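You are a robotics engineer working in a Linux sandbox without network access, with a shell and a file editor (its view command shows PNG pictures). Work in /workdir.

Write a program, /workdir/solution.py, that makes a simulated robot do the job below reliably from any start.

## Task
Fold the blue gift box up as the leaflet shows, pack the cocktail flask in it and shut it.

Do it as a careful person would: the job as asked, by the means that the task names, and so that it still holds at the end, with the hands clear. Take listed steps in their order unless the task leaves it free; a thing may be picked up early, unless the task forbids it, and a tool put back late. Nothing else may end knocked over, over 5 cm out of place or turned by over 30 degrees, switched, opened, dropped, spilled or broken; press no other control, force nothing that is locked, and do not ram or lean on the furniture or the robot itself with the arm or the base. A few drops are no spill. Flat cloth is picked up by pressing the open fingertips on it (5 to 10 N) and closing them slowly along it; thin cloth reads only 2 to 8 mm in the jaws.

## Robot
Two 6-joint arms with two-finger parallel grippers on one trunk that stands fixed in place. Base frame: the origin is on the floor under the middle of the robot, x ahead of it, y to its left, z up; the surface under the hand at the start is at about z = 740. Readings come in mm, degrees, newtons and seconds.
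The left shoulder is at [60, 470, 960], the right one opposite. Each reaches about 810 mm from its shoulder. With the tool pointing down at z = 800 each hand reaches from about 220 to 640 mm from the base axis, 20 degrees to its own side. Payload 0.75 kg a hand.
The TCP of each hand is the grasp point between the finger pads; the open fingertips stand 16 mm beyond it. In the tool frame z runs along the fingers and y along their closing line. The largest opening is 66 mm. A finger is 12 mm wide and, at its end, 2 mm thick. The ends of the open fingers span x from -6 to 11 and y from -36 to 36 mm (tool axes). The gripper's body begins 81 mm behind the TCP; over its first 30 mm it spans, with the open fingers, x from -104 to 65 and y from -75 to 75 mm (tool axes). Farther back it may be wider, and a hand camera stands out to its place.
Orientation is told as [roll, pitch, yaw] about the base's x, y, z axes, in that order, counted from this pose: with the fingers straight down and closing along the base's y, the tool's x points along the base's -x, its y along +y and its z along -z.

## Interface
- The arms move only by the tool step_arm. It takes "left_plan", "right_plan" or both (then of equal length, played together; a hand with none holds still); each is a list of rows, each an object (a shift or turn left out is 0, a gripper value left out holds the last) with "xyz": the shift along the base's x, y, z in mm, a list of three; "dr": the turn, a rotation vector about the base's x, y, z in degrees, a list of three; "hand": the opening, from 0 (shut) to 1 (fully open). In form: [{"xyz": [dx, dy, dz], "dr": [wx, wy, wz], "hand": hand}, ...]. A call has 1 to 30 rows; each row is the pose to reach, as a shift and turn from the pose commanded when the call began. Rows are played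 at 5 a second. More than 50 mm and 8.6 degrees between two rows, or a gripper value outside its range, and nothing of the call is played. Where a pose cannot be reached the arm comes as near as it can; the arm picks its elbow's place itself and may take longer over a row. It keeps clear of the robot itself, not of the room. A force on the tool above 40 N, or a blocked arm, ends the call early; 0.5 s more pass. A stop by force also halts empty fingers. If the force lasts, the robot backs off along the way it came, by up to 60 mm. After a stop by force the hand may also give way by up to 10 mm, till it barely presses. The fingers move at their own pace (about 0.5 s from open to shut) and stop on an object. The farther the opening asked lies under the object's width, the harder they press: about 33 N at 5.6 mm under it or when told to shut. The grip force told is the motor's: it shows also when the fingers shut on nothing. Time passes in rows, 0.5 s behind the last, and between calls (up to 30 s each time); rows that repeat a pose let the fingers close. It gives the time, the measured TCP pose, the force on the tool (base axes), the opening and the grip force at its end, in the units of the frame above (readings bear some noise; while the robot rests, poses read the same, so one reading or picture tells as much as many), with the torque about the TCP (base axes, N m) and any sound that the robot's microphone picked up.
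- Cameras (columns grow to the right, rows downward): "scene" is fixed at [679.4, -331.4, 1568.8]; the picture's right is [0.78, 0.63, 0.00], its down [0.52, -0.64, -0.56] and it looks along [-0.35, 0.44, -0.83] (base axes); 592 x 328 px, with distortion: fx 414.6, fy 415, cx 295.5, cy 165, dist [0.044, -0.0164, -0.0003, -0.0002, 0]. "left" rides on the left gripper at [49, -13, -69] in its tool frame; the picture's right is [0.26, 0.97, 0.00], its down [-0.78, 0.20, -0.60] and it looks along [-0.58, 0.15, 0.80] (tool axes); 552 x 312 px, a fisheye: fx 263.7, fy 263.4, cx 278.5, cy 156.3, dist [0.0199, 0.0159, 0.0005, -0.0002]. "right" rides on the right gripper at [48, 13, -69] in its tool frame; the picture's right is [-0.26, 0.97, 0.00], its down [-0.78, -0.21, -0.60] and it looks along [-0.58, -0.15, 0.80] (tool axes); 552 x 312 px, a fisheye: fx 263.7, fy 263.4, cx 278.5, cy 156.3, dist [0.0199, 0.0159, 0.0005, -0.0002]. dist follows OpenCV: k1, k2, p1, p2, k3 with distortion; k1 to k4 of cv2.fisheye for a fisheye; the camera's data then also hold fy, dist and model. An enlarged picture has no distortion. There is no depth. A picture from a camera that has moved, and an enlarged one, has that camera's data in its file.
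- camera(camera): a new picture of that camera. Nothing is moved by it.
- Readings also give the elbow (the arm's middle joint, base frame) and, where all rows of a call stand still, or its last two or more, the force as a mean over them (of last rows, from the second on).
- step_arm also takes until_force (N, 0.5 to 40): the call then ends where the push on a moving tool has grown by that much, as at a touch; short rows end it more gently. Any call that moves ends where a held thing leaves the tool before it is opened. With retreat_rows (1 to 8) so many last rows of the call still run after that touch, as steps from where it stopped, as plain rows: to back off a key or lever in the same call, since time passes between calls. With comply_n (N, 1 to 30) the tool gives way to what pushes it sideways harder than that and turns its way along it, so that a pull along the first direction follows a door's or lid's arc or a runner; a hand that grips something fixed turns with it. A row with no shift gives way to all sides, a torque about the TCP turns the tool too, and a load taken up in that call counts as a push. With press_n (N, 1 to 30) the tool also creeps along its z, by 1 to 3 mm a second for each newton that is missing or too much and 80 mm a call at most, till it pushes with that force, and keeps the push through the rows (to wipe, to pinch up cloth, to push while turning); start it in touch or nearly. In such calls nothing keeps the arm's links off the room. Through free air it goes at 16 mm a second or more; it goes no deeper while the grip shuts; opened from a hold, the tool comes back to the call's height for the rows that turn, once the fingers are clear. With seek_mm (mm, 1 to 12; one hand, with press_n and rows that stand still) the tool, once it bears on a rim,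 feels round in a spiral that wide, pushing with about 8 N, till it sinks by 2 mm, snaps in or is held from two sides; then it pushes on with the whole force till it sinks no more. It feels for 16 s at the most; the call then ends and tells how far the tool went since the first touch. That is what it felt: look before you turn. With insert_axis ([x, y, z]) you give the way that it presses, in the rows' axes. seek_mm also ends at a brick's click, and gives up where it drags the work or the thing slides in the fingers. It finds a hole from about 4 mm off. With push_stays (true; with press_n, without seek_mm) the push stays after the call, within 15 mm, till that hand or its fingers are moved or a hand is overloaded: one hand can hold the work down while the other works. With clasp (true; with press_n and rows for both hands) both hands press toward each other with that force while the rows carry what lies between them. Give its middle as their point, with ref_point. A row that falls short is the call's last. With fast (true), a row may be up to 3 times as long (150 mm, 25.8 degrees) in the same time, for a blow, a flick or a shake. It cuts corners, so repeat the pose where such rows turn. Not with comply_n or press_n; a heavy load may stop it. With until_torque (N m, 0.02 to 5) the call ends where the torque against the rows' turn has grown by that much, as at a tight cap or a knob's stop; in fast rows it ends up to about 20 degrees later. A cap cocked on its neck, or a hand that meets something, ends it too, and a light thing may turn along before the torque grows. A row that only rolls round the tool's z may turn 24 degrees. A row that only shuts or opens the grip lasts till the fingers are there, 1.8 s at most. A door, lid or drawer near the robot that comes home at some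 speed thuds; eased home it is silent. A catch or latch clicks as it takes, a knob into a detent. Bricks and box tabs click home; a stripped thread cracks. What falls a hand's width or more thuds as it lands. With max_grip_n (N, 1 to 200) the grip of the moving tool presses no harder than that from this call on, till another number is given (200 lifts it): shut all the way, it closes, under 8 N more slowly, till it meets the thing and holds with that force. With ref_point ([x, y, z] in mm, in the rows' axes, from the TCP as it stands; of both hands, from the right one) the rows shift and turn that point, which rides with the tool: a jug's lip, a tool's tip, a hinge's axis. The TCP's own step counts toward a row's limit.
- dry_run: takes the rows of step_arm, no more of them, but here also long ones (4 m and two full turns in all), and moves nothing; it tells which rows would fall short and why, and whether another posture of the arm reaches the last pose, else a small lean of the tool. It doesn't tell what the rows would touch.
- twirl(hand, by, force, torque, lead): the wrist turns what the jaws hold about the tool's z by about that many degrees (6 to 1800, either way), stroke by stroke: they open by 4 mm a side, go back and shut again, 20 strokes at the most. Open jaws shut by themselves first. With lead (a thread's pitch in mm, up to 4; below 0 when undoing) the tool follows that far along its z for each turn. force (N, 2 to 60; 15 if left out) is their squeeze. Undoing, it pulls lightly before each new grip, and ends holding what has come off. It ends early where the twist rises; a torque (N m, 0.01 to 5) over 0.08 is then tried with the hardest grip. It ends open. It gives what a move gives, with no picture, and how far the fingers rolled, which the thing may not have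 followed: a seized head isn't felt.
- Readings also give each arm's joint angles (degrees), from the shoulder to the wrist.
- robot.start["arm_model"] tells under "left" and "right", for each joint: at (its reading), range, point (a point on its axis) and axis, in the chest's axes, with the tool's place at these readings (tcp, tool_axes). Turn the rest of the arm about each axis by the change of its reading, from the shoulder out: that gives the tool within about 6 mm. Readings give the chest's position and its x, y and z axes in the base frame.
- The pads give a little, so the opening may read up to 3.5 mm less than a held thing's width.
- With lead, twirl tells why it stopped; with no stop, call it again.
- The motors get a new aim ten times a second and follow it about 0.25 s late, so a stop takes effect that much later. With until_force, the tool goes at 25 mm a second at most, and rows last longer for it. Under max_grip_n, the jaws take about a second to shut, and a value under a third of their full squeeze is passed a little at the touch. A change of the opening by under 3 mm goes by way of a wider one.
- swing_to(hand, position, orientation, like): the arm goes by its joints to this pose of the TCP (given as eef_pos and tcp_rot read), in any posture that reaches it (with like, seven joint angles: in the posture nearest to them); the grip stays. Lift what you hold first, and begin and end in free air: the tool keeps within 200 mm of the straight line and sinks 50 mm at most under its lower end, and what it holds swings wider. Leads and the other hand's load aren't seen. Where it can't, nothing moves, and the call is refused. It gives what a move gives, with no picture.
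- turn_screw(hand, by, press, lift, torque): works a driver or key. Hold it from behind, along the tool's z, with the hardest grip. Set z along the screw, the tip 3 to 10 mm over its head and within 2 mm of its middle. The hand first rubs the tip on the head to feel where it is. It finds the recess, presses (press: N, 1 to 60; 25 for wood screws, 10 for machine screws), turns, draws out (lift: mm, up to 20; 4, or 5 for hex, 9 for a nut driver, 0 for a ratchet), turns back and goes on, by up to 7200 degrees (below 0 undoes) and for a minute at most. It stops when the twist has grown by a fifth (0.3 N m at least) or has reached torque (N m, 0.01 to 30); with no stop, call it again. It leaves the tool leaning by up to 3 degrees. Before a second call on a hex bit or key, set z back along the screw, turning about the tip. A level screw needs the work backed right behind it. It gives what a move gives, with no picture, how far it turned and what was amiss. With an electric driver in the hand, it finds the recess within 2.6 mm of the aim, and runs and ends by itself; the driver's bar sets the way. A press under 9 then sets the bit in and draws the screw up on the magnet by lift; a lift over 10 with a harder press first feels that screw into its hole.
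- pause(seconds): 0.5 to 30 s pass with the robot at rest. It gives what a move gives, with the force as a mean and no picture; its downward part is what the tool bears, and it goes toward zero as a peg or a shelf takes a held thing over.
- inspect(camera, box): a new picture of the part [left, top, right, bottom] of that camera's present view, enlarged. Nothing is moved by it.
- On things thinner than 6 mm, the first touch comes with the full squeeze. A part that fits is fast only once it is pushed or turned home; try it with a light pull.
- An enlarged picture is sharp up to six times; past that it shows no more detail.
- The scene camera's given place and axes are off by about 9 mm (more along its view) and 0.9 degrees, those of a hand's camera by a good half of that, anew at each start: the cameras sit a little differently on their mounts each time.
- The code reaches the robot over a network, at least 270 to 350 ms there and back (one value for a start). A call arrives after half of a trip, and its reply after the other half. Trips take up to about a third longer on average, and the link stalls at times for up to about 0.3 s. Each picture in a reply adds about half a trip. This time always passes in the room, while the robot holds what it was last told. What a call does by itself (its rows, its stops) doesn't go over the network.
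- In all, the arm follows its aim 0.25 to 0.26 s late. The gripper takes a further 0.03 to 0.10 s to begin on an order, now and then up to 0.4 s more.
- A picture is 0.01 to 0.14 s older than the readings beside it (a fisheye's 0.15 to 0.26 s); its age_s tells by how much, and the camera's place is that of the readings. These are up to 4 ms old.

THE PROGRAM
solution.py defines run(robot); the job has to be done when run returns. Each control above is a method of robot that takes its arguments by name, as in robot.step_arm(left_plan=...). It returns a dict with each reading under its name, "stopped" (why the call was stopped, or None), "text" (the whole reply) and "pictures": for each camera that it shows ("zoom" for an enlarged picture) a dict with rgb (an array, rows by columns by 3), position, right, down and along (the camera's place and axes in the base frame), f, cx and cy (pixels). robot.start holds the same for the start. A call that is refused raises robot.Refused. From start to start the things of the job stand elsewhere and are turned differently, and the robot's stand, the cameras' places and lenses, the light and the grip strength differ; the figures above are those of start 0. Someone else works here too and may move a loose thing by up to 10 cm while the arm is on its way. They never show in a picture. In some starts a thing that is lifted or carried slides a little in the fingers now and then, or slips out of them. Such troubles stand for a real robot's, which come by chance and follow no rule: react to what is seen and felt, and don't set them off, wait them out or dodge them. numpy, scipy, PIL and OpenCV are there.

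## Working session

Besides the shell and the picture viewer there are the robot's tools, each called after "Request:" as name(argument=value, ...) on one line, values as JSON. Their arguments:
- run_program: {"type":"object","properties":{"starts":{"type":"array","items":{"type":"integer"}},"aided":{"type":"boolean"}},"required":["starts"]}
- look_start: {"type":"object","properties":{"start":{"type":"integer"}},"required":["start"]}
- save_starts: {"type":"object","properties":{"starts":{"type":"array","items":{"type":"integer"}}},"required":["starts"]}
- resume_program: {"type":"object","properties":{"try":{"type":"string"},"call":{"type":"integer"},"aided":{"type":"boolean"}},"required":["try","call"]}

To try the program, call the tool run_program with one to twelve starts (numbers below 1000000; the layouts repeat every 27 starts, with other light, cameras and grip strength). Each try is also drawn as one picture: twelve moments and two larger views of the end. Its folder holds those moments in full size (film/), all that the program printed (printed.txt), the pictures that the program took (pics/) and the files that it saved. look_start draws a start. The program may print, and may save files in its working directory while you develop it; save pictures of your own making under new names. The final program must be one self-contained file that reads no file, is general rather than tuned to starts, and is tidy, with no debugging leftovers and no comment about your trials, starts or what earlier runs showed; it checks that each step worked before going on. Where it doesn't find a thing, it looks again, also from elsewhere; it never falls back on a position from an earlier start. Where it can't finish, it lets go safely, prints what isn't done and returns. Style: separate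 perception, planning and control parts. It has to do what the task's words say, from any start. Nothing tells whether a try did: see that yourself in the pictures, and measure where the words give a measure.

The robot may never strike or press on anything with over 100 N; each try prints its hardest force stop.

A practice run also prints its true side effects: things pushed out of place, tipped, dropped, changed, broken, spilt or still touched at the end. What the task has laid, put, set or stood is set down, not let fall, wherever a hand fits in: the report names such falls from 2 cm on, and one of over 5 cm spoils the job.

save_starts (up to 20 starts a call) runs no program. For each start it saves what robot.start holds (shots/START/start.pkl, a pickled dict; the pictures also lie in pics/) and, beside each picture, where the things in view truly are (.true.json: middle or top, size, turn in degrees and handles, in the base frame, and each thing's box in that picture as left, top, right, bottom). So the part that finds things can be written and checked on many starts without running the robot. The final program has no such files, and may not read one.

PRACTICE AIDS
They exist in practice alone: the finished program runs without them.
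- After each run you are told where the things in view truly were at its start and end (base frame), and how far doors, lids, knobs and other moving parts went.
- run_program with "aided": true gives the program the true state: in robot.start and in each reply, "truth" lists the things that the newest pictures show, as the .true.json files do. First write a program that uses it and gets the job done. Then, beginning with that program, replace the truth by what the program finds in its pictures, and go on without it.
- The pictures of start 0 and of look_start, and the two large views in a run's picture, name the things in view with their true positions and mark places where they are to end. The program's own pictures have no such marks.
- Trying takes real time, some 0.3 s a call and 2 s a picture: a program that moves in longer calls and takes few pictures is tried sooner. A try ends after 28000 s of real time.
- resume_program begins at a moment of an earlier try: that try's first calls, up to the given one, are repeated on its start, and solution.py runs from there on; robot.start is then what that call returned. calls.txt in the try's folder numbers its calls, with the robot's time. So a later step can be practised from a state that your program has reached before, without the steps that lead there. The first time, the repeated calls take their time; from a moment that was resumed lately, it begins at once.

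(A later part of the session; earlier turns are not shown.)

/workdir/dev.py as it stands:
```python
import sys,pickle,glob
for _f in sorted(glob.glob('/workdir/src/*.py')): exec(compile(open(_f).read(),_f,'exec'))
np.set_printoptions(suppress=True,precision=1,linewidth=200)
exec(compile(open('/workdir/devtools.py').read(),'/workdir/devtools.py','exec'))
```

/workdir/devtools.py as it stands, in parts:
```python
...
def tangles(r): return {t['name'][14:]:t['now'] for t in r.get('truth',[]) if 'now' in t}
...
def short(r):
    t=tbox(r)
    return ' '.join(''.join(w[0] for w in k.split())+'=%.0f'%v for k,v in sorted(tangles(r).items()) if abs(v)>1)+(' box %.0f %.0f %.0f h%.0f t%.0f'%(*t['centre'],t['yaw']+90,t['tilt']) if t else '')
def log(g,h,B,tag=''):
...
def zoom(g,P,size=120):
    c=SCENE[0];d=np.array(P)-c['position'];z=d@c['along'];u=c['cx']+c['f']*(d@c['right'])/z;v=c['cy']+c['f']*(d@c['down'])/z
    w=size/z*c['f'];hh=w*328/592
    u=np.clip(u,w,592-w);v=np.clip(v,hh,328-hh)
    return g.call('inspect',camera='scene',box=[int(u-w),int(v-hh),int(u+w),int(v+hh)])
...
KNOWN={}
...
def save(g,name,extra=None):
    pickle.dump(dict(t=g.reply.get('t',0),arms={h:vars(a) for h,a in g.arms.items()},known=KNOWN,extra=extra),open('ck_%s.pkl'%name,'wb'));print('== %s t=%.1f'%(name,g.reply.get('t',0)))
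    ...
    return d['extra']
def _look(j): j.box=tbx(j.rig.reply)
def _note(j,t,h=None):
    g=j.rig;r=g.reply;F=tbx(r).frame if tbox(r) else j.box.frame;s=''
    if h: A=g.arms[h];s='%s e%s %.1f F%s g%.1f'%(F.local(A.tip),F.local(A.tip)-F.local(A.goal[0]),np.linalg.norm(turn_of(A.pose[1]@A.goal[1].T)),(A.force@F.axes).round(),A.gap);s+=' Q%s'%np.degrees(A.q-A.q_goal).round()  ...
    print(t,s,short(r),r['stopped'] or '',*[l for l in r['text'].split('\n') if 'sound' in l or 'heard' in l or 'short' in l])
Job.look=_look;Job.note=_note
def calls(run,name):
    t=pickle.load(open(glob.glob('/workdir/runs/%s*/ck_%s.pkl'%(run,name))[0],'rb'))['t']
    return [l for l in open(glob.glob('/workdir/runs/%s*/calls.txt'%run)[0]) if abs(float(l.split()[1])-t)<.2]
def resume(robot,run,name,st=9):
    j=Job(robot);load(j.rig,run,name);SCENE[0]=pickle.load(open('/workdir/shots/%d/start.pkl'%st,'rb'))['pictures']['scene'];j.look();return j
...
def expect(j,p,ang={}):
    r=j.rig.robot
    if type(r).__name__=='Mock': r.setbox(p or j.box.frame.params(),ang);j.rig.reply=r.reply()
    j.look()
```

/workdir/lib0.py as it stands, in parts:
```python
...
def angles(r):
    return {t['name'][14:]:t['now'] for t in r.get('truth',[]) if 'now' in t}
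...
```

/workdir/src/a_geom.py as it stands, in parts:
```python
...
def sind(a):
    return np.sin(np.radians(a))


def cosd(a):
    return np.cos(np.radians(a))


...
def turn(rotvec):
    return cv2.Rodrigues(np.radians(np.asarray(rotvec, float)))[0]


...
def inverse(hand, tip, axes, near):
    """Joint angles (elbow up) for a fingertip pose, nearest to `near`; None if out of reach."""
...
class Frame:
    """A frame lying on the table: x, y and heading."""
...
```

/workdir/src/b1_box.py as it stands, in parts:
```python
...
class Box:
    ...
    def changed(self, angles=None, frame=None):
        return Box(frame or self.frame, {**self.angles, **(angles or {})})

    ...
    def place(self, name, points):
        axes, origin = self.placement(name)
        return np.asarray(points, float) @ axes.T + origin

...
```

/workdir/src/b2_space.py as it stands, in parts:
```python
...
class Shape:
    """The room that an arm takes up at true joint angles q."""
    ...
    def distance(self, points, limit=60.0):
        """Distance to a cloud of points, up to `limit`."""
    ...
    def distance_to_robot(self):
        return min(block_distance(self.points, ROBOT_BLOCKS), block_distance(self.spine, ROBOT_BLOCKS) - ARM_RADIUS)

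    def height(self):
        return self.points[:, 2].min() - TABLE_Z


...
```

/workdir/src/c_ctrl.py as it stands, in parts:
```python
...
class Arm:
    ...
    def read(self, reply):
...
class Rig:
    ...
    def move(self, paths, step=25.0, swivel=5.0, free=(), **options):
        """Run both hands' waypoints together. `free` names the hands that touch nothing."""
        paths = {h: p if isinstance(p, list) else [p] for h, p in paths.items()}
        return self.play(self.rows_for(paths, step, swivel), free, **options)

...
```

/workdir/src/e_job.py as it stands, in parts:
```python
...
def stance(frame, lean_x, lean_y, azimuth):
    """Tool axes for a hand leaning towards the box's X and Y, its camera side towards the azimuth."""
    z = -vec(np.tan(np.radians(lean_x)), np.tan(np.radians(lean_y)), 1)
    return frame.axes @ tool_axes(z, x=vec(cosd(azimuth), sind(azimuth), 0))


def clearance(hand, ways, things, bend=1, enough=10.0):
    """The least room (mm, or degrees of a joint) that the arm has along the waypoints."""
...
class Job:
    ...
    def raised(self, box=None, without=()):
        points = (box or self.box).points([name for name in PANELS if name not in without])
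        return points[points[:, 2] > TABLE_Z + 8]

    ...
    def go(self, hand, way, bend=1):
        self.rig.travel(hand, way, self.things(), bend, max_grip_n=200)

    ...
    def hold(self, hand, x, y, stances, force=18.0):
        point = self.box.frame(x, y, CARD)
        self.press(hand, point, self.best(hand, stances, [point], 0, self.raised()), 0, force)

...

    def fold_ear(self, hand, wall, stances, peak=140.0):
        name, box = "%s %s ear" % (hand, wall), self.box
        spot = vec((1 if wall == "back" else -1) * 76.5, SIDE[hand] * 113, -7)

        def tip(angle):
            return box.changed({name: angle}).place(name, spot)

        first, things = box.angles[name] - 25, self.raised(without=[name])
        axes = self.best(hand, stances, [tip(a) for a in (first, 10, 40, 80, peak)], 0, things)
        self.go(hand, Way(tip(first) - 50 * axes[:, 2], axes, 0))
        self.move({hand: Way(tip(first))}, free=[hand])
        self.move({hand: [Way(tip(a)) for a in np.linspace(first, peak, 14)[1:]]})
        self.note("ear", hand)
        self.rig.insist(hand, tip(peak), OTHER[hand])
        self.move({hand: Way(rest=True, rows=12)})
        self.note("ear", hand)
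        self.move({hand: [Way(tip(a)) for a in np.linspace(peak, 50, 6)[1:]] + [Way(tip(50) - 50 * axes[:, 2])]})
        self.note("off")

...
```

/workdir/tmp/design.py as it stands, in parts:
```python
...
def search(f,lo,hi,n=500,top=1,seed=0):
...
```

```bash
cd /workdir
python3 - <<'E'
import re
s=open('src/e_job.py').read()
a=s.index('    def fold_ear(');
new='''    def fold_ear(self, hand, wall, stances, peak=142.0):
        """Push an ear in with the fingertips, low and far from its crease, well past the right angle."""
        name = "%s %s ear" % (hand, wall)
        plans = [ear_plan(self.box, hand, wall, stance(self.box.frame, *s), peak) for s in stances]
        rooms = [plan_room(hand, plan, self.raised(without=[name])) for plan in plans]
        self.note("ear %s" % np.round(rooms))
        self.run(hand, plans[int(np.argmax(rooms))])

    def run(self, hand, plan):
        self.go(hand, plan[0][1][0])
        for name, ways in plan[1:]:
            self.move({hand: ways}, step=12, free=[hand] * (name == "near"))
            self.note(name, hand)

    def roll_side(self, hand, options):
        """Raise the side flap, curl it over the ears and squeeze it until its tab is in the slot."""
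        things = self.raised(without=[name for name in PANELS if name.startswith(hand) and "wing" not in name])
        plans = [side_plan(self.box, hand, *option) for option in options]
        rooms = [plan_room(hand, plan, things) for plan in plans]
        self.note("side %s" % np.round(rooms))
        self.run(hand, plans[int(np.argmax(rooms))])


def plan_room(hand, plan, things, enough=10.0):
    return clearance(hand, [way for _, ways in plan for way in ways], things, enough=enough)


def ear_plan(box, hand, wall, axes, peak):
    s, inward, frame = SIDE[hand], 1 if wall == "front" else -1, box.frame

    def way(x, y, z=13.0, **more):
        return Way(frame(inward * (x - 51.5), s * (85 + y), z), axes, 0, **more)

    def on_ear(angle, **more):
        c, n = cosd(angle), sind(angle)
        return way(34 * n - 5 * c, 34 * c + 5 * n, push=(1.5 + angle / 100) * frame.dir(inward * c, -s * n, 0), **more)

    behind = -26 + 46 * sind(min(box.angles["%s %s ear" % (hand, wall)], 0))
    start, end = way(behind, 36), way(30, 28, 16)
    return [("start", [Way(start.tip - 45 * axes[:, 2], axes, 0)]), ("near", [start]),
            ("half", [way(-8, 37), way(8, 37)] + [on_ear(a) for a in (40, 55, 70)]),
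            ("in", [on_ear(a) for a in np.linspace(80, peak, 7)]),
            ("held", [on_ear(peak, rest=True, rows=20)]),
            ("off", [on_ear(a) for a in (peak - 20, 100)] + [end, Way(end.tip - 45 * axes[:, 2], axes, 0)])]


def side_plan(box, hand, x, lean_x, azimuth):
    s, frame = SIDE[hand], box.frame
    outer, top, inner = (hand + " " + part for part in ("outer wall", "wall top", "inner wall"))

    def on_flap(rise, curl, reach=29):
        bend = max(0.6 * (curl - 30), 0)
        return box.changed({outer: rise, top: bend, inner: curl - bend}).place(inner, (x, s * (146.1 + reach), -0.5))

    def at(y, z):
        return frame(x, s * y, z)

    def way(point, lean, span, finger, **more):
        """The outer (1) or the inner (-1) fingertip is at the point."""
        axes = frame.axes @ turn((-s * lean, 0, 0)) @ stance(Frame(0, 0, 0), lean_x, 0, azimuth)
        across = axes[:, 1] * np.sign(axes[:, 1] @ frame.dir(0, s, 0))
        return Way(point - finger * across * span / 2, axes, gap=span, **more)

    last = way(at(90, 22), 0, 8, 1)
    return [("start", [way(at(225, 45), 52, 66, 1)]),
            ("near", [way(at(207, 11), 52, 66, 1)]),
            ("under", [way(at(176, 9), 52, 66, 1)]),
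            ("half", [way(on_flap(a, c), 50, 66, 1) for a, c in ((5, 30), (20, 33), (35, 36), (50, 38))]),
            ("up", [way(on_flap(a, c), 42, 66, 1) for a, c in ((65, 40), (80, 42), (92, 44))]),
            ("over", [way(on_flap(92, 68), 36, 66, 1)]),
            ("shut", [way(on_flap(92, 68), 34, span, 1) for span in (55, 44, 33, 22, 11, 0)]),
            ("open", [way(on_flap(92, 68), 12, 0, -1)] + [way(on_flap(92, 70), 10, span, -1) for span in (14, 28, 42, 56)]),
            ("peg", [way(on_flap(92, 90), 10, 56, -1), way(on_flap(92, 105), 8, 46, -1), way(at(91, 36), 4, 39, 1)]),
            ("down", [way(at(90, 29), 2, 35, 1), way(at(90, 22), 0, 31, 1)]),
            ("squeezed", [way(at(90, 22), 0, span, 1) for span in (25, 19, 13)] + [Way(last.tip, last.axes, 0, rows=5)]),
            ("off", [Way(last.tip, last.axes, 26, rows=3), Way(last.tip - 60 * last.axes[:, 2], last.axes, 26)])]
'''
open('src/e_job.py','w').write(s[:a]+new)
E
cat > tmp/d3.py <<'E'
exec(open('/workdir/tmp/design.py').read())
exec(open('/workdir/dev.py').read())
P=eval(sys.argv[1]);hand=sys.argv[2];s=SIDE[hand]
ang={'back wall':80,'front wall':84,'left inner wall':27,'right inner wall':27}
box=Box(Frame(*P),ang)
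for wall in('front','back'):
    pts=raised(box,'%s %s ear'%(hand,wall))
    f=lambda lx,ly,az:plan_room(hand,ear_plan(box,hand,wall,stance(box.frame,lx,s*ly,az),142),pts,20)
    print(P,hand,wall,search(f,(-25,30,-180),(25,60,180),240,3))
pts=raised(box,*[n for n in PANELS if n.startswith(hand) and 'wing' not in n])
for az in(0,180):
    print('side',az,[(x,lx,round(plan_room(hand,side_plan(box,hand,x,lx,az),pts,20))) for x in(0,10) for lx in(0,-8,-15,-22,-30)])
E
python3 tmp/d3.py "(410,80,0)" left > tmp/b.txt & python3 tmp/d3.py "(410,70,0)" right; wait; cat tmp/b.txt
```

```text
(410, 70, 0) right front [(8.0, array([ 10.,  39., 153.])), (np.float64(7.3), array([12., 35., 68.])), (6.6, array([ 8., 41., 78.]))]
(410, 70, 0) right back [(8.3, array([ -9.,  41., 166.])), (6.2, array([ -17.,   40., -133.])), (np.float64(6.1), array([ -19.,   41., -173.]))]
side 0 [(0, 0, -99), (0, -8, -99), (0, -15, -99), (0, -22, -99), (0, -30, -99), (10, 0, -99), (10, -8, -99), (10, -15, -99), (10, -22, -99), (10, -30, -99)]
side 180 [(0, 0, -18), (0, -8, -14), (0, -15, 0), (0, -22, -99), (0, -30, -99), (10, 0, -11), (10, -8, -22), (10, -15, -7), (10, -22, -99), (10, -30, -99)]
(410, 80, 0) left front [(9.2, array([ 10.,  40., -11.])), (7.2, array([ 15.,  32., -63.])), (6.4, array([  4.,  37., -97.]))]
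(410, 80, 0) left back [(8.6, array([-24.,  38.,  33.])), (np.float64(7.6), array([-25.,  36., -39.])), (6.9, array([-20.,  36., 161.]))]
side 0 [(0, 0, -99), (0, -8, -99), (0, -15, -99), (0, -22, -99), (0, -30, -99), (10, 0, -99), (10, -8, -99), (10, -15, -99), (10, -22, -99), (10, -30, -99)]
side 180 [(0, 0, -18), (0, -8, -14), (0, -15, 0), (0, -22, -99), (0, -30, -99), (10, 0, -11), (10, -8, -22), (10, -15, -7), (10, -22, -99), (10, -30, -99)]
```

```bash
cd /workdir && cat > tmp/d4.py <<'E'
exec(open('/workdir/tmp/design.py').read())
exec(open('/workdir/dev.py').read())
hand='left'
ang={'back wall':80,'front wall':84,'left inner wall':27,'right inner wall':27}
for P,opt in (((410,80,0),(0,-8,0)),((410,80,0),(0,-15,180)),((410,80,0),(0,-22,180))):
    box=Box(Frame(*P),ang);print(P,opt)
    pts=raised(box,*[n for n in PANELS if n.startswith(hand) and 'wing' not in n])
    q=None
    for name,ways in side_plan(box,hand,*opt):
        for w in ways:
            q=inverse(hand,w.tip,w.axes,vec(0,0,1.5,0,1.2,0) if q is None else q)
        sh=Shape(hand,q,w.gap);print(name,np.degrees(q).round(),round(sh.distance(pts)),round(sh.distance_to_robot()),round(sh.height()))
E
python3 tmp/d4.py
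```

```text
(410, 80, 0) (0, -8, 0)
start [  -3.   25.  127.  -81.   51. -120.] 60 92 40
near [  -6.   31.  126.  -88.   50. -113.] 60 92 6
under [ -12.   32.  125.  -93.   47. -113.] 60 92 4
half [ -20.   21.  122.  -85.   42. -134.] 60 92 70
up [ -33.   22.  113.  -70.   31. -158.] 33 93 76
over [ -36.   24.  109.  -55.   28. -173.] 28 93 66
shut [ -34.   25.  112.  -57.   27. -168.] 22 92 67
open [ -40.   26.  103.   -4.   39. -218.] 26 95 58
peg [ -43.   32.   98.    4.   42. -227.] 20 92 35
down [ -45.   35.   95.    8.   44. -230.] 18 92 21
squeezed [ -44.   34.   98.    8.   43. -229.] 18 92 21
off [ -44.   26.   98.    7.   51. -229.] 36 90 80
(410, 80, 0) (0, -15, 180)
start [ -4.  23. 133. -93.  48.  71.] 60 133 39
near [  -8.   30.  131. -102.   47.   79.] 60 127 5
under [ -13.   31.  130. -107.   45.   79.] 60 126 3
half [-23.  19. 128. -99.  36.  58.] 60 135 70
up [-35.  20. 118. -83.  22.  33.] 46 135 76
over [-39.  22. 114. -63.  18.  13.] 39 135 66
shut [-36.  23. 117. -69.  18.  22.] 40 135 66
open [-43.  24. 108.   6.  30. -48.] 27 135 57
peg [-46.  30. 102.  14.  35. -57.] 2 135 34
down [-47.  33. 100.  18.  37. -61.] 2 135 20
squeezed [-46.  32. 103.  18.  36. -60.] 2 135 20
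off [-47.  24. 104.  16.  43. -58.] 35 120 78
(410, 80, 0) (0, -22, 180)
start [  -6.   22.  138. -108.   46.   83.] 60 111 39
near [ -10.   30.  136. -117.   48.   91.] 60 106 5
under [ -16.   30.  135. -123.   46.   91.] 60 105 3
half [ -26.   18.  132. -118.   33.   74.] 60 119 69
up [ -39.   19.  122. -110.   15.   57.] 41 125 75
over [-42.  21. 118. -87.   9.  34.] 35 125 65
shut [ -39.   22.  121. -101.   10.   51.] 36 124 65
open [ -45.   23.  113. -158.  -24.  114.] 41 125 56
peg [ -49.   29.  107. -151.  -29.  107.] 21 123 33
down [ -50.   32.  105. -148.  -32.  105.] 15 116 19
squeezed [ -48.   31.  107. -147.  -31.  105.] 15 117 19
off [ -51.   22.  110. -152.  -38.  108.] 35 102 75
```

```bash
cd /workdir && python3 - <<'E'
s=open('src/e_job.py').read()
s=s.replace("stance(Frame(0, 0, 0), lean_x, 0, azimuth)","stance(Frame(0, 0, 0), lean_x * (1 - lean / 80), 0, azimuth)")
open('src/e_job.py','w').write(s)
E
cat > solution.py <<'E'
exec(open('/workdir/dev.py').read())
def run(robot):
    j=resume(robot,'041','pinch');g=j.rig;expect(j,(421,81,-3),{'back wall':76,'front wall':84,'left back ear':-20,'left front ear':-6,'left inner wall':27})
    j.hold(R,0,-35,[(-10,-30,90)],25);j.look();j.note('hold',R)
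    j.fold_ear(L,'front',[(10,40,-11),(10,40,160)]);expect(j,None,{'left front ear':80})
    j.fold_ear(L,'back',[(-24,38,33),(-20,36,161),(-9,41,-166)]);expect(j,None,{'left back ear':80});save(g,'lefts')
    j.roll_side(L,[(-15,-16,180),(-10,-18,180)]);save(g,'side');zoom(g,j.box.frame(0,60,30),130)
E
python3 mock.py 9 | cut -c1-150; python3 -c "
exec(open('dev.py').read());print(calls('041','pinch'))"
```

```text
stance (-10, -30, 90) [10.]  bw=76 fw=84 lbe=-20 lfe=-6 liw=27 box 421 81 741 h-3 t0 
hold [-16.8 -58.6 -40. ] e[-16.8 -23.6 -44. ] 6.4 F[0. 0. 0.] g0.0 bw=76 fw=84 lbe=-20 lfe=-6 liw=27 box 421 81 741 h-3 t0 
ear [ 10. -19.]  bw=76 fw=84 lbe=-20 lfe=-6 liw=27 box 421 81 741 h-3 t0 
near [-82.4 121.   12.9] e[-0.1  0.  -0.1] 0.0 F[0. 0. 0.] g0.0 bw=76 fw=84 lbe=-20 lfe=-6 liw=27 box 421 81 741 h-3 t0 
half [-20.6  97.5  14.9] e[ 0.6 -3.8  1.9] 0.5 F[0. 0. 0.] g0.0 bw=76 fw=84 lbe=-20 lfe=-6 liw=27 box 421 81 741 h-3 t0 
in [-33.5  55.8  12.9] e[-6.8 -5.5 -0.1] 1.1 F[0. 0. 0.] g0.0 bw=76 fw=84 lbe=-20 lfe=-6 liw=27 box 421 81 741 h-3 t0 
held [-33.5  55.8  12.9] e[-6.8 -5.5 -0.1] 1.1 F[0. 0. 0.] g0.0 bw=76 fw=84 lbe=-20 lfe=-6 liw=27 box 421 81 741 h-3 t0 
off [-15.6 141.7  50.1] e[-0.1  0.  -0. ] 0.0 F[0. 0. 0.] g0.0 bw=76 fw=84 lbe=-20 lfe=-6 liw=27 box 421 81 741 h-3 t0 
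ear [-7. -4.  3.]  bw=76 fw=84 lbe=-20 lfe=80 liw=27 box 421 81 741 h-3 t0 
near [ 93.2 121.   13. ] e[-0.  0. -0.] 0.0 F[0. 0. 0.] g0.0 bw=76 fw=84 lbe=-20 lfe=80 liw=27 box 421 81 741 h-3 t0 
half [17.7 96.  13.7] e[-3.5 -5.3  0.7] 0.7 F[0. 0. 0.] g0.0 bw=76 fw=84 lbe=-20 lfe=80 liw=27 box 421 81 741 h-3 t0 
in [30.2 60.  16. ] e[ 3.6 -1.3  3. ] 0.8 F[0. 0. 0.] g0.0 bw=76 fw=84 lbe=-20 lfe=80 liw=27 box 421 81 741 h-3 t0 
held [30.2 60.  16. ] e[ 3.6 -1.3  3. ] 0.8 F[0. 0. 0.] g0.0 bw=76 fw=84 lbe=-20 lfe=80 liw=27 box 421 81 741 h-3 t0 
off [ 16.1 142.3  49.7] e[-0.  0.  0.] 0.0 F[0. 0. 0.] g0.0 bw=76 fw=84 lbe=-20 lfe=80 liw=27 box 421 81 741 h-3 t0 
== lefts t=54.2
side [8. 8.]  bw=76 fw=84 lbe=80 lfe=80 liw=27 box 421 81 741 h-3 t0 
near [-10.1 186.7  36.9] e[-0.1  0.  -0.1] 0.0 F[0. 0. 0.] g66.0 bw=76 fw=84 lbe=80 lfe=80 liw=27 box 421 81 741 h-3 t0 
under [-10.  155.7  35. ] e[-0.  0. -0.] 0.0 F[0. 0. 0.] g66.0 bw=76 fw=84 lbe=80 lfe=80 liw=27 box 421 81 741 h-3 t0 
half [-10.1 106.8 100.2] e[-0.1  0.  -0.1] 0.0 F[0. 0. 0.] g66.0 bw=76 fw=84 lbe=80 lfe=80 liw=27 box 421 81 741 h-3 t0 
up [-10.   41.3 102.8] e[-0.  0. -0.] 0.0 F[0. 0. 0.] g66.0 bw=76 fw=84 lbe=80 lfe=80 liw=27 box 421 81 741 h-3 t0 
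over [-10.   30.5  89.8] e[-0.  0. -0.] 0.0 F[0. 0. 0.] g66.0 bw=76 fw=84 lbe=80 lfe=80 liw=27 box 421 81 741 h-3 t0 
shut [-10.   57.2  70.5] e[ 0.  -0.   0.1] 0.0 F[0. 0. 0.] g0.0 bw=76 fw=84 lbe=80 lfe=80 liw=27 box 421 81 741 h-3 t0 
open [-10.1  84.3  64.6] e[-0.1  0.1 -0. ] 0.0 F[0. 0. 0.] g56.0 bw=76 fw=84 lbe=80 lfe=80 liw=27 box 421 81 741 h-3 t0 
peg [-10.   71.6  37.3] e[-0.  0. -0.] 0.0 F[0. 0. 0.] g39.0 bw=76 fw=84 lbe=80 lfe=80 liw=27 box 421 81 741 h-3 t0 
down [-10.   74.5  22. ] e[-0.  0. -0.] 0.0 F[0. 0. 0.] g31.0 bw=76 fw=84 lbe=80 lfe=80 liw=27 box 421 81 741 h-3 t0 
squeezed [-10.1  86.1  22. ] e[-0.1  0.1 -0. ] 0.0 F[0. 0. 0.] g0.0 bw=76 fw=84 lbe=80 lfe=80 liw=27 box 421 81 741 h-3 t0 
off [-28.6  86.   79.1] e[-0.1  0.   0. ] 0.0 F[0. 0. 0.] g26.0 bw=76 fw=84 lbe=80 lfe=80 liw=27 box 421 81 741 h-3 t0 
== side t=78.0
MOCK done: 33 calls 78 s
['72 248.1 s step_arm\n']
```

Request:
resume_program(try="runs/041_start9", call=72, aided=true)

```text
start 9: the program ran to its end; ended at 327 s after 29 calls; force stops 0; side effects: w box is still touched; w box left inner is still touched; picture: runs/042_start9/film.png
truly, at the start (base frame, mm): blue gift box middle [314.0, 98.0, 741.0], turned -86.0 degrees; cocktail flask middle [482.0, -138.0, 752.0], turned -127.0 degrees; blue gift box inside top [318.0, 98.0, 743.0], turned -86.0 degrees; blue gift box right inner wall middle [324.0, -73.0, 741.0], turned to 0.0 degrees (shut 90.0, open 0.0); blue gift box right wall top middle [322.0, -45.0, 741.0], turned to -0.0 degrees (shut 90.0, open 0.0); blue gift box right outer wall middle [321.0, -16.0, 741.0], turned to -0.0 degrees (shut 90.0, open 0.0); blue gift box left outer wall middle [307.0, 212.0, 741.0], turned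 to -0.0 degrees (shut 90.0, open 0.0); blue gift box right back ear middle [396.0, -5.0, 741.0], turned to 0.0 degrees (shut 90.0, open 0.0); blue gift box back wall middle [391.0, 102.0, 741.0], turned to -0.0 degrees (shut 90.0, open 0.0); blue gift box left back ear middle [382.0, 209.0, 741.0], turned to 0.0 degrees (shut 90.0, open 0.0); blue gift box left wall top middle [305.0, 240.0, 741.0], turned to -0.0 degrees (shut 90.0, open 0.0); blue gift box front wall middle [237.0, 93.0, 741.0], turned to 0.0 degrees (shut 90.0, open 0.0); blue gift box left front ear middle [231.0, 200.0, 741.0], turned to -0.0 degrees (shut 90.0, open 0.0); blue gift box right front ear middle [245.0, -14.0, 741.0], turned to -0.0 degrees (shut 90.0, open 0.0); blue gift box left inner wall middle [303.0, 268.0, 741.0], turned to 0.0 degrees (shut 90.0, open 0.0); blue gift box lid middle [466.0, 107.0, 741.0], turned to -0.0 degrees (shut 90.0, open 0.0)
truly, at the end (base frame, mm): blue gift box middle [420.0, 79.0, 741.0], turned -93.0 degrees; cocktail flask middle [482.0, -138.0, 752.0], turned -127.0 degrees; blue gift box inside top [424.0, 79.0, 743.0], turned -93.0 degrees; blue gift box left inner wall middle [424.0, 161.0, 809.0], turned to 9.5 degrees (shut 90.0, open 0.0); blue gift box left wall top middle [426.0, 183.0, 792.0], turned to 63.6 degrees (shut 90.0, open 0.0); blue gift box left front ear middle [384.0, 167.0, 772.0], turned to 88.7 degrees (shut 90.0, open 0.0); blue gift box front wall middle [359.0, 82.0, 765.0], turned to 67.3 degrees (shut 90.0, open 0.0); blue gift box right outer wall middle [413.0, -35.0, 742.0], turned to 0.1 degrees (shut 90.0, open 0.0); blue gift box back wall middle [483.0, 75.0, 764.0], turned to 62.9 degrees (shut 90.0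, open 0.0); blue gift box left outer wall middle [425.0, 176.0, 765.0], turned to 69.0 degrees (shut 90.0, open 0.0); blue gift box right front ear middle [352.0, -25.0, 764.0], turned to -1.2 degrees (shut 90.0, open 0.0); blue gift box right back ear middle [476.0, -32.0, 763.0], turned to -1.1 degrees (shut 90.0, open 0.0); blue gift box right wall top middle [412.0, -64.0, 742.0], turned to 0.0 degrees (shut 90.0, open 0.0); blue gift box left back ear middle [467.0, 163.0, 773.0], turned to 84.7 degrees (shut 90.0, open 0.0); blue gift box lid middle [517.0, 73.0, 831.0], turned to -0.3 degrees (shut 90.0, open 0.0); blue gift box right inner wall middle [410.0, -92.0, 742.0], turned to 0.0 degrees (shut 90.0, open 0.0)
truly, parts that move: blue gift box right inner wall turns from 90 (shut) to 0 (open) degrees: 0 at the start, 0 to 0 on the way, 0 at the end; blue gift box right wall top turns from 90 (shut) to 0 (open) degrees: -0 at the start, -0 to 0.1 on the way, 0 at the end; blue gift box right outer wall turns from 90 (shut) to 0 (open) degrees: -0 at the start, -0 to 0.1 on the way, 0.1 at the end; blue gift box left outer wall turns from 90 (shut) to 0 (open) degrees: -0 at the start, -0.2 to 108 on the way, 69 at the end; blue gift box right back ear turns from 90 (shut) to 0 (open) degrees: 0 at the start, -1.2 to 0 on the way, -1.1 at the end; blue gift box back wall turns from 90 (shut) to 0 (open) degrees: -0 at the start, -0 to 76.1 on the way, 62.9 at the end; blue gift box left back ear turns from 90 (shut) to 0 (open) degrees: 0 at the start, -20 to 150.5 on the way, 84.7 at the end; blue gift box left wall top turns from 90 (shut) to 0 (open) degrees: -0 at the start, -0 to 92.9 on the way, 63.6 at the end
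79 lbe=-20 lfe=85 liw=27 rbe=-1 rfe=-1 box 420 79 741 h-3 t0 
near [ 93.2 121.6  14. ] e[-0.1  0.4  1. ] 0.2 F[-6.  2.  5.] g0.0 bw=76 fw=79 lbe=-20 liw=27 rbe=-1 rfe=-1 box 420 79 741 h-3 t0 
half [17.2 98.7 13.1] e[-4.2 -2.9  0.1] 0.7 F[ 8. -1. -8.] g0.0 bw=76 fw=79 lbe=71 lfe=85 liw=27 rbe=-1 rfe=-1 box 420 79 741 h-3 t0 
in [27.4 58.6 15.5] e[ 0.7 -2.9  2.5] 0.4 F[-8.  3.  3.] g0.0 bw=61 fw=79 lbe=130 lfe=85 liw=27 rbe=-1 rfe=-1 box 420 79 741 h-3 t0 
held [28.5 58.3 15.9] e[ 1.7 -3.2  2.9] 0.6 F[ 2. -1. -1.] g0.0 bw=59 fw=79 lbe=130 lfe=85 liw=27 rbe=-1 rfe=-1 box 420 79 741 h-3 t0 
off [ 15.9 143.   49.1] e[-0.2  0.5 -0.6] 0.2 F[ 8. -2. -7.] g0.0 bw=64 fw=79 lbe=75 lfe=85 liw=27 rbe=-1 rfe=-1 box 420 79 741 h-3 t0 
== lefts t=302.7
side [8. 8.]  bw=64 fw=79 lbe=75 lfe=85 liw=27 rbe=-1 rfe=-1 box 420 79 741 h-3 t0 
near [-16.1 186.9  36.5] e[-1.2  0.2 -0.5] 0.2 F[-4.  1.  4.] g66.1 bw=64 fw=79 lbe=75 lfe=85 liw=27 rbe=-1 rfe=-1 box 420 79 741 h-3 t0 
under [-14.5 155.6  35.5] e[ 0.4 -0.2  0.5] 0.4 F[-3.  2.  4.] g66.1 bw=64 fw=79 lbe=75 lfe=85 liw=27 rbe=-1 rfe=-1 box 420 79 741 h-3 t0 
half [-14.3 109.5 100.6] e[0.6 2.5 0.3] 0.6 F[ 1.  2. -6.] g66.1 bw=64 fw=79 lbe=75 lfe=85 liw=47 low=38 lwt=8 rbe=-1 rfe=-1 box 420 79 741 h-3 t0 
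up [-13.9  41.8 105.2] e[0.9 0.4 2.4] 0.3 F[-6.  3.  5.] g65.8 bw=64 fw=79 lbe=84 lfe=87 liw=53 low=80 lwt=10 rbe=-1 rfe=-1 box 420 79 741 h-3 t0 
over [-13.9  29.6  94.1] e[ 1.  -1.   4.2] 0.7 F[-5.  4.  4.] g65.8 bw=64 fw=79 lbe=87 lfe=88 liw=62 low=85 lwt=12 rbe=-1 rfe=-1 box 420 79 741 h-3 t0 
shut [-13.1  56.8  73.7] e[ 1.7 -0.6  3.3] 0.5 F[1. 0. 6.] g0.0 bw=64 fw=79 lbe=85 lfe=87 liw=68 low=81 lwt=12 rbe=-1 rfe=-1 box 420 79 741 h-3 t0 
open [-14.   81.3  68.4] e[ 0.7 -3.2  3.8] 1.0 F[ 6. -6. -2.] g56.3 bw=64 fw=79 lbe=83 lfe=86 liw=76 low=77 lwt=10 rbe=-1 rfe=-1 box 420 79 741 h-3 t0 
peg [-12.6  54.7  61.7] e[  2.1 -17.2  24.3] 3.7 F[-12.   6.  25.] g38.6 bw=64 fw=74 lbe=121 lfe=149 liw=63 low=102 lwt=11 rbe=-1 rfe=-1 box 420 79 741 h-3 t0 
down [-7.6 50.6 55.2] e[  7.4 -24.4  33.2] 5.4 F[-7.  3. 30.] g29.7 bw=63 fw=68 lbe=138 lfe=150 liw=17 low=106 lwt=67 rbe=-1 rfe=-1 box 420 79 741 h-3 t0 
squeezed [-6.8 63.6 50.5] e[  8.2 -22.7  28.5] 5.0 F[  6. -10.  15.] g0.0 bw=63 fw=64 lbe=150 lfe=151 liw=-12 low=108 lwt=93 rbe=-1 rfe=-1 box 420 79 741 h-3 t0 
off [-32.2  85.7  80.6] e[-0.8 -0.7  1. ] 0.6 F[ 6. -6. -4.] g26.0 bw=63 fw=67 lbe=85 lfe=89 liw=10 low=69 lwt=64 rbe=-1 rfe=-1 box 420 79 741 h-3 t0 
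== side t=326.5
```

```bash
cd /workdir && head -12 runs/042_start9/printed.txt | cut -c1-170; ls runs/042_start9 runs/042_start9/film runs/042_start9/pics; tail -32 runs/042_start9/calls.txt
```

```text
stance (-10, -30, 90) [10.]  bw=76 fw=84 lbe=-20 lfe=-6 liw=27 rfe=-1 box 421 81 742 h-3 t0 
hold [  1.2 -33.    4.5] e[1.1 1.7 0.5] 0.6 F[ 2.  3. 25.] g0.0 bw=76 fw=84 lbe=-20 lfe=-6 liw=27 rbe=-1 rfe=-1 box 420 80 741 h-3 t0 
ear [  9. -19.]  bw=76 fw=84 lbe=-20 lfe=-6 liw=27 rbe=-1 rfe=-1 box 420 80 741 h-3 t0 
near [-80.8 120.7  11.9] e[ 1.1 -0.8 -1.1] 0.1 F[-4.  2.  4.] g0.0 bw=76 fw=84 lfe=-6 liw=27 rbe=-1 rfe=-1 box 420 80 741 h-3 t0 
half [-19.8  98.7  15.7] e[ 0.9 -3.1  2.7] 0.9 F[-7.  3.  3.] g0.0 bw=76 fw=85 lbe=-20 lfe=73 liw=27 rbe=-1 rfe=-1 box 420 80 741 h-3 t0 
in [-30.6  58.   13.6] e[-4.3 -3.9  0.6] 0.8 F[ 8. -3. -6.] g0.0 bw=76 fw=79 lbe=-20 lfe=146 liw=27 rbe=-1 rfe=-1 box 420 80 741 h-3 t0 
held [-30.2  57.8  13.8] e[-3.9 -4.2  0.8] 0.6 F[ 4. -1. -3.] g0.0 bw=76 fw=79 lbe=-20 lfe=146 liw=27 rbe=-1 rfe=-1 box 420 79 741 h-3 t0 
off [-14.7 141.7  51. ] e[ 0.2 -0.7  0.9] 0.4 F[ 6. -3. -7.] g0.0 bw=76 fw=79 lbe=-20 lfe=85 liw=27 rbe=-1 rfe=-1 box 420 79 741 h-3 t0 
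ear [-5. -3.  6.]  bw=76 fw=79 lbe=-20 lfe=85 liw=27 rbe=-1 rfe=-1 box 420 79 741 h-3 t0 
near [ 93.2 121.6  14. ] e[-0.1  0.4  1. ] 0.2 F[-6.  2.  5.] g0.0 bw=76 fw=79 lbe=-20 liw=27 rbe=-1 rfe=-1 box 420 79 741 h-3 t0 
half [17.2 98.7 13.1] e[-4.2 -2.9  0.1] 0.7 F[ 8. -1. -8.] g0.0 bw=76 fw=79 lbe=71 lfe=85 liw=27 rbe=-1 rfe=-1 box 420 79 741 h-3 t0 
in [27.4 58.6 15.5] e[ 0.7 -2.9  2.5] 0.4 F[-8.  3.  3.] g0.0 bw=61 fw=79 lbe=130 lfe=85 liw=27 rbe=-1 rfe=-1 box 420 79 741 h-3 t0 
runs/042_start9:
calls.txt
ck_lefts.pkl
ck_side.pkl
film
film.png
log.pkl
pics
printed.txt
solution.py
texts.txt

runs/042_start9/film:
00_214s.png
01_226s.png
02_226s.png
03_239s.png
04_254s.png
05_268s.png
06_268s.png
07_282s.png
08_300s.png
09_316s.png
10_316s.png
11_327s.png

runs/042_start9/pics:
134_zoom.json
134_zoom.png
70 242.0 s step_arm
71 245.3 s step_arm
72 248.1 s step_arm
73 252.0 s step_arm
74 253.5 s step_arm
75 255.2 s step_arm
76 262.4 s step_arm
77 268.1 s step_arm
78 269.7 s step_arm
79 272.2 s step_arm
80 274.5 s step_arm
81 279.5 s step_arm
82 282.4 s step_arm
83 288.3 s step_arm
84 290.0 s step_arm
85 292.7 s step_arm
86 294.9 s step_arm
87 299.9 s step_arm
88 302.7 s step_arm
89 304.8 s step_arm
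90 306.5 s step_arm
91 308.0 s step_arm
92 310.5 s step_arm
93 312.7 s step_arm
94 313.9 s step_arm
95 316.0 s step_arm
96 318.7 s step_arm
97 320.1 s step_arm
98 321.4 s step_arm
99 323.8 s step_arm
100 326.5 s step_arm
101 326.9 s inspect
```

View /workdir/runs/042_start9/film.png

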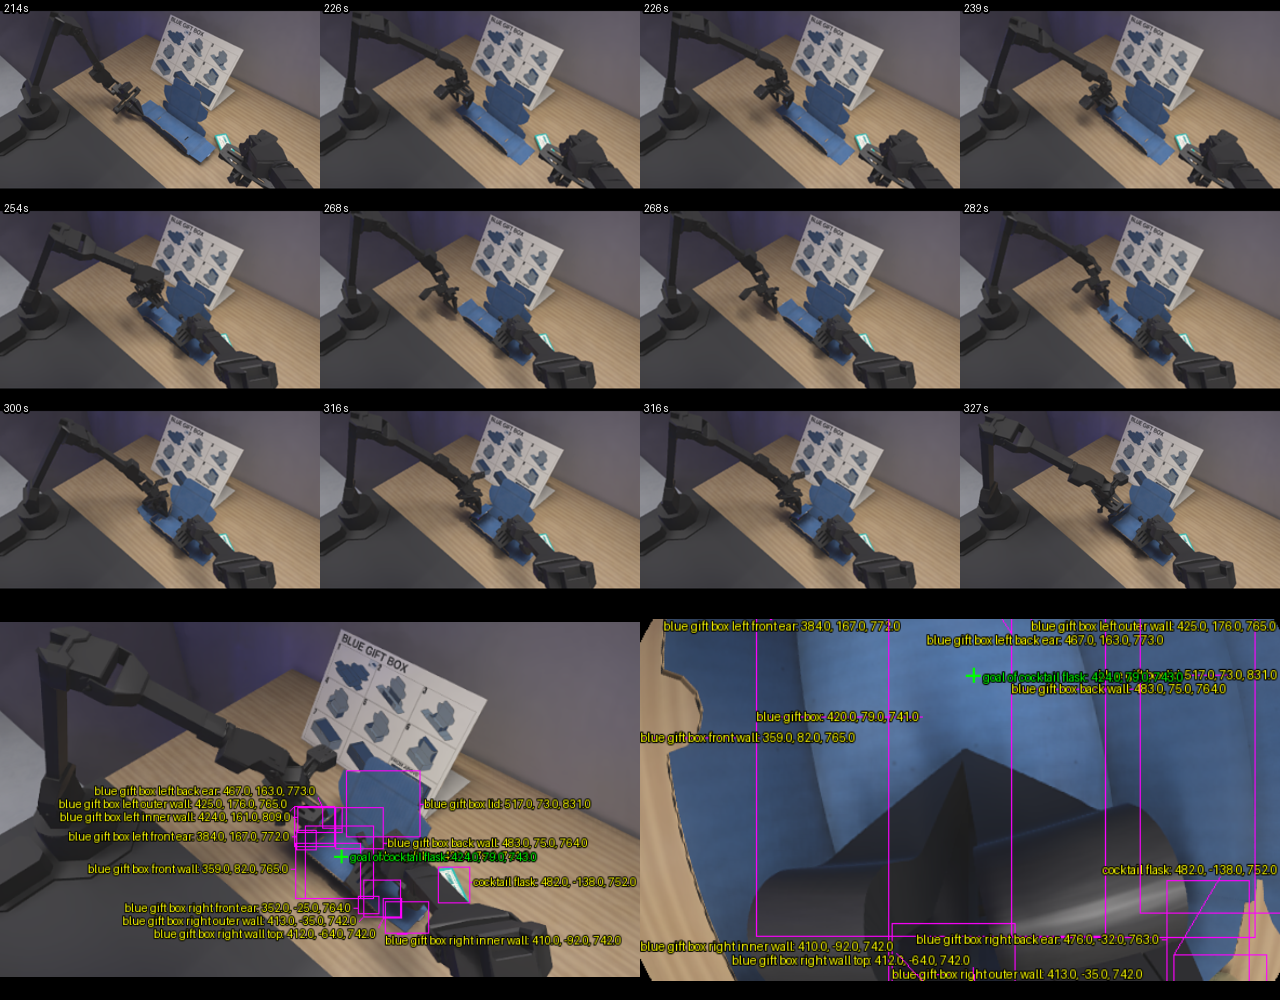

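```bash
cd /workdir
python3 - <<'E'
s=open('src/e_job.py').read()
a=s.index('def ear_plan(')
new='''def ear_plan(box, hand, wall, axes, peak):
    s, inward, frame = SIDE[hand], 1 if wall == "front" else -1, box.frame
    slant = 16 * cosd(box.angles[wall + " wall"])

    def way(x, y, z=17.0, **more):
        return Way(frame(inward * (x - slant - 51.5), s * (85 + y), z), axes, 0, **more)

    def on_ear(angle, **more):
        c, n = cosd(angle), sind(angle)
        push = (1.2 + angle / 120) * frame.dir(inward * c, -s * n, -0.6 * (angle > 60))
        return way(34 * n - 5 * c, 34 * c + 5 * n, push=push, **more)

    behind = -24 + 46 * sind(min(box.angles["%s %s ear" % (hand, wall)], 0))
    start, end = way(behind, 36), way(30, 28)
    return [("start", [Way(start.tip - 45 * axes[:, 2], axes, 0)]), ("near", [start]),
            ("half", [way(-8, 37), way(8, 37)] + [on_ear(a) for a in (40, 55, 70)]),
            ("in", [on_ear(a) for a in np.linspace(80, peak, 7)]),
            ("held", [on_ear(peak, rest=True, rows=20)]),
            ("off", [on_ear(a) for a in (peak - 20, 100)] + [end, Way(end.tip - 45 * axes[:, 2], axes, 0)])]


def side_plan(box, hand, x, lean_x, azimuth):
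    s, frame = SIDE[hand], box.frame
    outer, top, inner = (hand + " " + part for part in ("outer wall", "wall top", "inner wall"))

    def on_flap(rise, bend, curl, reach=30):
        return box.changed({outer: rise, top: bend, inner: curl}).place(inner, (x, s * (146.1 + reach), -0.5))

    def at(y, z):
        return frame(x, s * y, z)

    def way(point, lean, span, finger, push=(0, 0), **more):
        """The outer (1) or the inner (-1) fingertip is at the point."""
        axes = frame.axes @ turn((-s * lean, 0, 0)) @ stance(Frame(0, 0, 0), lean_x * (1 - lean / 80), 0, azimuth)
        across = axes[:, 1] * np.sign(axes[:, 1] @ frame.dir(0, s, 0))
        return Way(point - finger * across * span / 2, axes, span, frame.dir(0, s * push[0], push[1]), **more)

    def astride(y_in, z_in, y_out, z_out, push):
        lean = np.degrees(np.arctan2(z_in - z_out, y_out - y_in))
        return way(at(y_out, z_out), lean, np.hypot(y_out - y_in, z_in - z_out), 1, push)

    over, last = on_flap(90, 12, 62), way(at(90, 22), 0, 8, 1)
    return [("start", [way(at(225, 45), 52, 66, 1)]),
            ("near", [way(at(207, 11), 52, 66, 1)]),
            ("under", [way(at(170, 8), 52, 66, 1)]),
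            ("half", [way(on_flap(*a, 27), 50, 66, 1, (-1.5, 1)) for a in ((5, 3, 36), (20, 6, 43), (40, 8, 47))]),
            ("up", [way(on_flap(*a, 28), 42, 66, 1, (-2, -1)) for a in ((58, 9, 50), (75, 10, 52), (90, 10, 54))]),
            ("over", [way(over, 36, 66, 1, (-2, -4))]),
            ("shut", [way(over, 32, span, 1, (-2, -4)) for span in (55, 44, 33, 22, 11, 0)]),
            ("open", [way(over, 8, span, -1, (-2, -4)) for span in (0, 14, 28, 42, 56)]),
            ("caught", [way(over, 32, 56, -1, (-2, -4)), astride(57, 67, 90, 42, (-1, -4))]),
            ("peg", [astride(56, 58, 90, 40, (0, -5)), astride(57, 50, 90, 38, (0, -6))]),
            ("down", [astride(59, 42, 90, 35, (0, -6)), astride(63, 35, 90, 31, (0, -6))]),
            ("low", [astride(68, 29, 90, 27, (0, -5)), astride(73, 24, 90, 23, (0, -4))]),
            ("squeezed", [way(at(90, 22), 0, 12, 1), Way(last.tip, last.axes, 0, rows=5)]),
            ("off", [Way(last.tip, last.axes, 26, rows=3), Way(last.tip - 60 * last.axes[:, 2], last.axes, 26)])]
'''
open('src/e_job.py','w').write(s[:a]+new)
E
cat > solution.py <<'E'
exec(open('/workdir/dev.py').read())
def run(robot):
    j=resume(robot,'041','pinch');g=j.rig;expect(j,(421,81,-3),{'back wall':76,'front wall':84,'left back ear':-20,'left front ear':-6,'left inner wall':27})
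    j.hold(R,0,-35,[(-10,-30,90)],25);j.look()
    j.fold_ear(L,'front',[(10,40,-11)]);expect(j,None,{'left front ear':80})
    j.fold_ear(L,'back',[(-9,41,-166),(-5,45,-166),(-5,50,-166)]);expect(j,None,{'left back ear':80});save(g,'lefts')
    j.roll_side(L,[(-15,-16,180),(-10,-18,180)]);save(g,'side')
E
python3 - <<'E'
s=open('devtools.py').read()
s=s.replace("""    print(t,s,short(r),r['stopped'] or '',""","""    now=short(r).split();ch=[w for w in now[:-6] if w not in LAST]+[w.split('=')[0]+'=0' for w in LAST if '=' in w and w.split('=')[0] not in [v.split('=')[0] for v in now] and abs(KNOWN.get(LONG.get(w.split('=')[0]),9))<=1]+(now[-6:] if now[-6:]!=LAST[-6:] else []);LAST[:]=now
    print(t,s,*ch,r['stopped'] or '',""")
s=s.replace("def _look(j)","LAST=[];LONG={''.join(w[0] for w in k.split()):k for k in PANELS}\ndef _look(j)")
s=s.replace("for k,v in sorted(tangles(r).items()) if abs(v)>1)","for k,v in sorted({**KNOWN,**tangles(r)}.items()) if abs(v)>1.5)")
open('devtools.py','w').write(s)
E
python3 mock.py 9 | cut -c1-100 | tail -16
```

```text
side [7. 5.]  lbe=80 
near [-15.1 186.7  36.9] e[-0.1  0.  -0.1] 0.0 F[0. 0. 0.] g66.0 
under [-15.  149.7  34. ] e[-0.  0. -0.] 0.0 F[0. 0. 0.] g66.0 
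half [-15.5 107.1  93.9] e[-0.5 -3.2  2.2] 0.5 F[0. 0. 0.] g66.0 
up [-17.8  35.1  95.1] e[-2.8 -3.2 -0.3] 0.4 F[0. 0. 0.] g66.0 
over [-19.9  30.4  84. ] e[-4.9 -1.5 -4.8] 0.9 F[0. 0. 0.] g66.0 
shut [-19.7  56.9  65.2] e[-4.7 -1.7 -4.2] 0.8 F[0. 0. 0.] g0.0 
open [-19.5  83.8  61.6] e[-4.5 -2.6 -3.8] 0.6 F[0. 0. 0.] g56.0 
caught [-18.5  73.7  50. ] e[-3.5  0.2 -4.5] 0.8 F[0. 0. 0.] g41.4 
peg [-19.9  76.9  36.4] e[-4.9  3.4 -7.6] 1.3 F[0. 0. 0.] g35.1 
down [-19.7  80.1  25.6] e[-4.7  3.6 -7.4] 1.3 F[0. 0. 0.] g27.3 
low [-18.1  83.8  18.7] e[-3.1  2.3 -4.8] 0.8 F[0. 0. 0.] g17.0 
squeezed [-15.1  86.1  22. ] e[-0.1  0.1 -0. ] 0.0 F[0. 0. 0.] g0.0 
off [-31.6  86.   79.7] e[-0.1  0.   0. ] 0.0 F[0. 0. 0.] g26.0 
== side t=81.8
MOCK done: 34 calls 82 s
```

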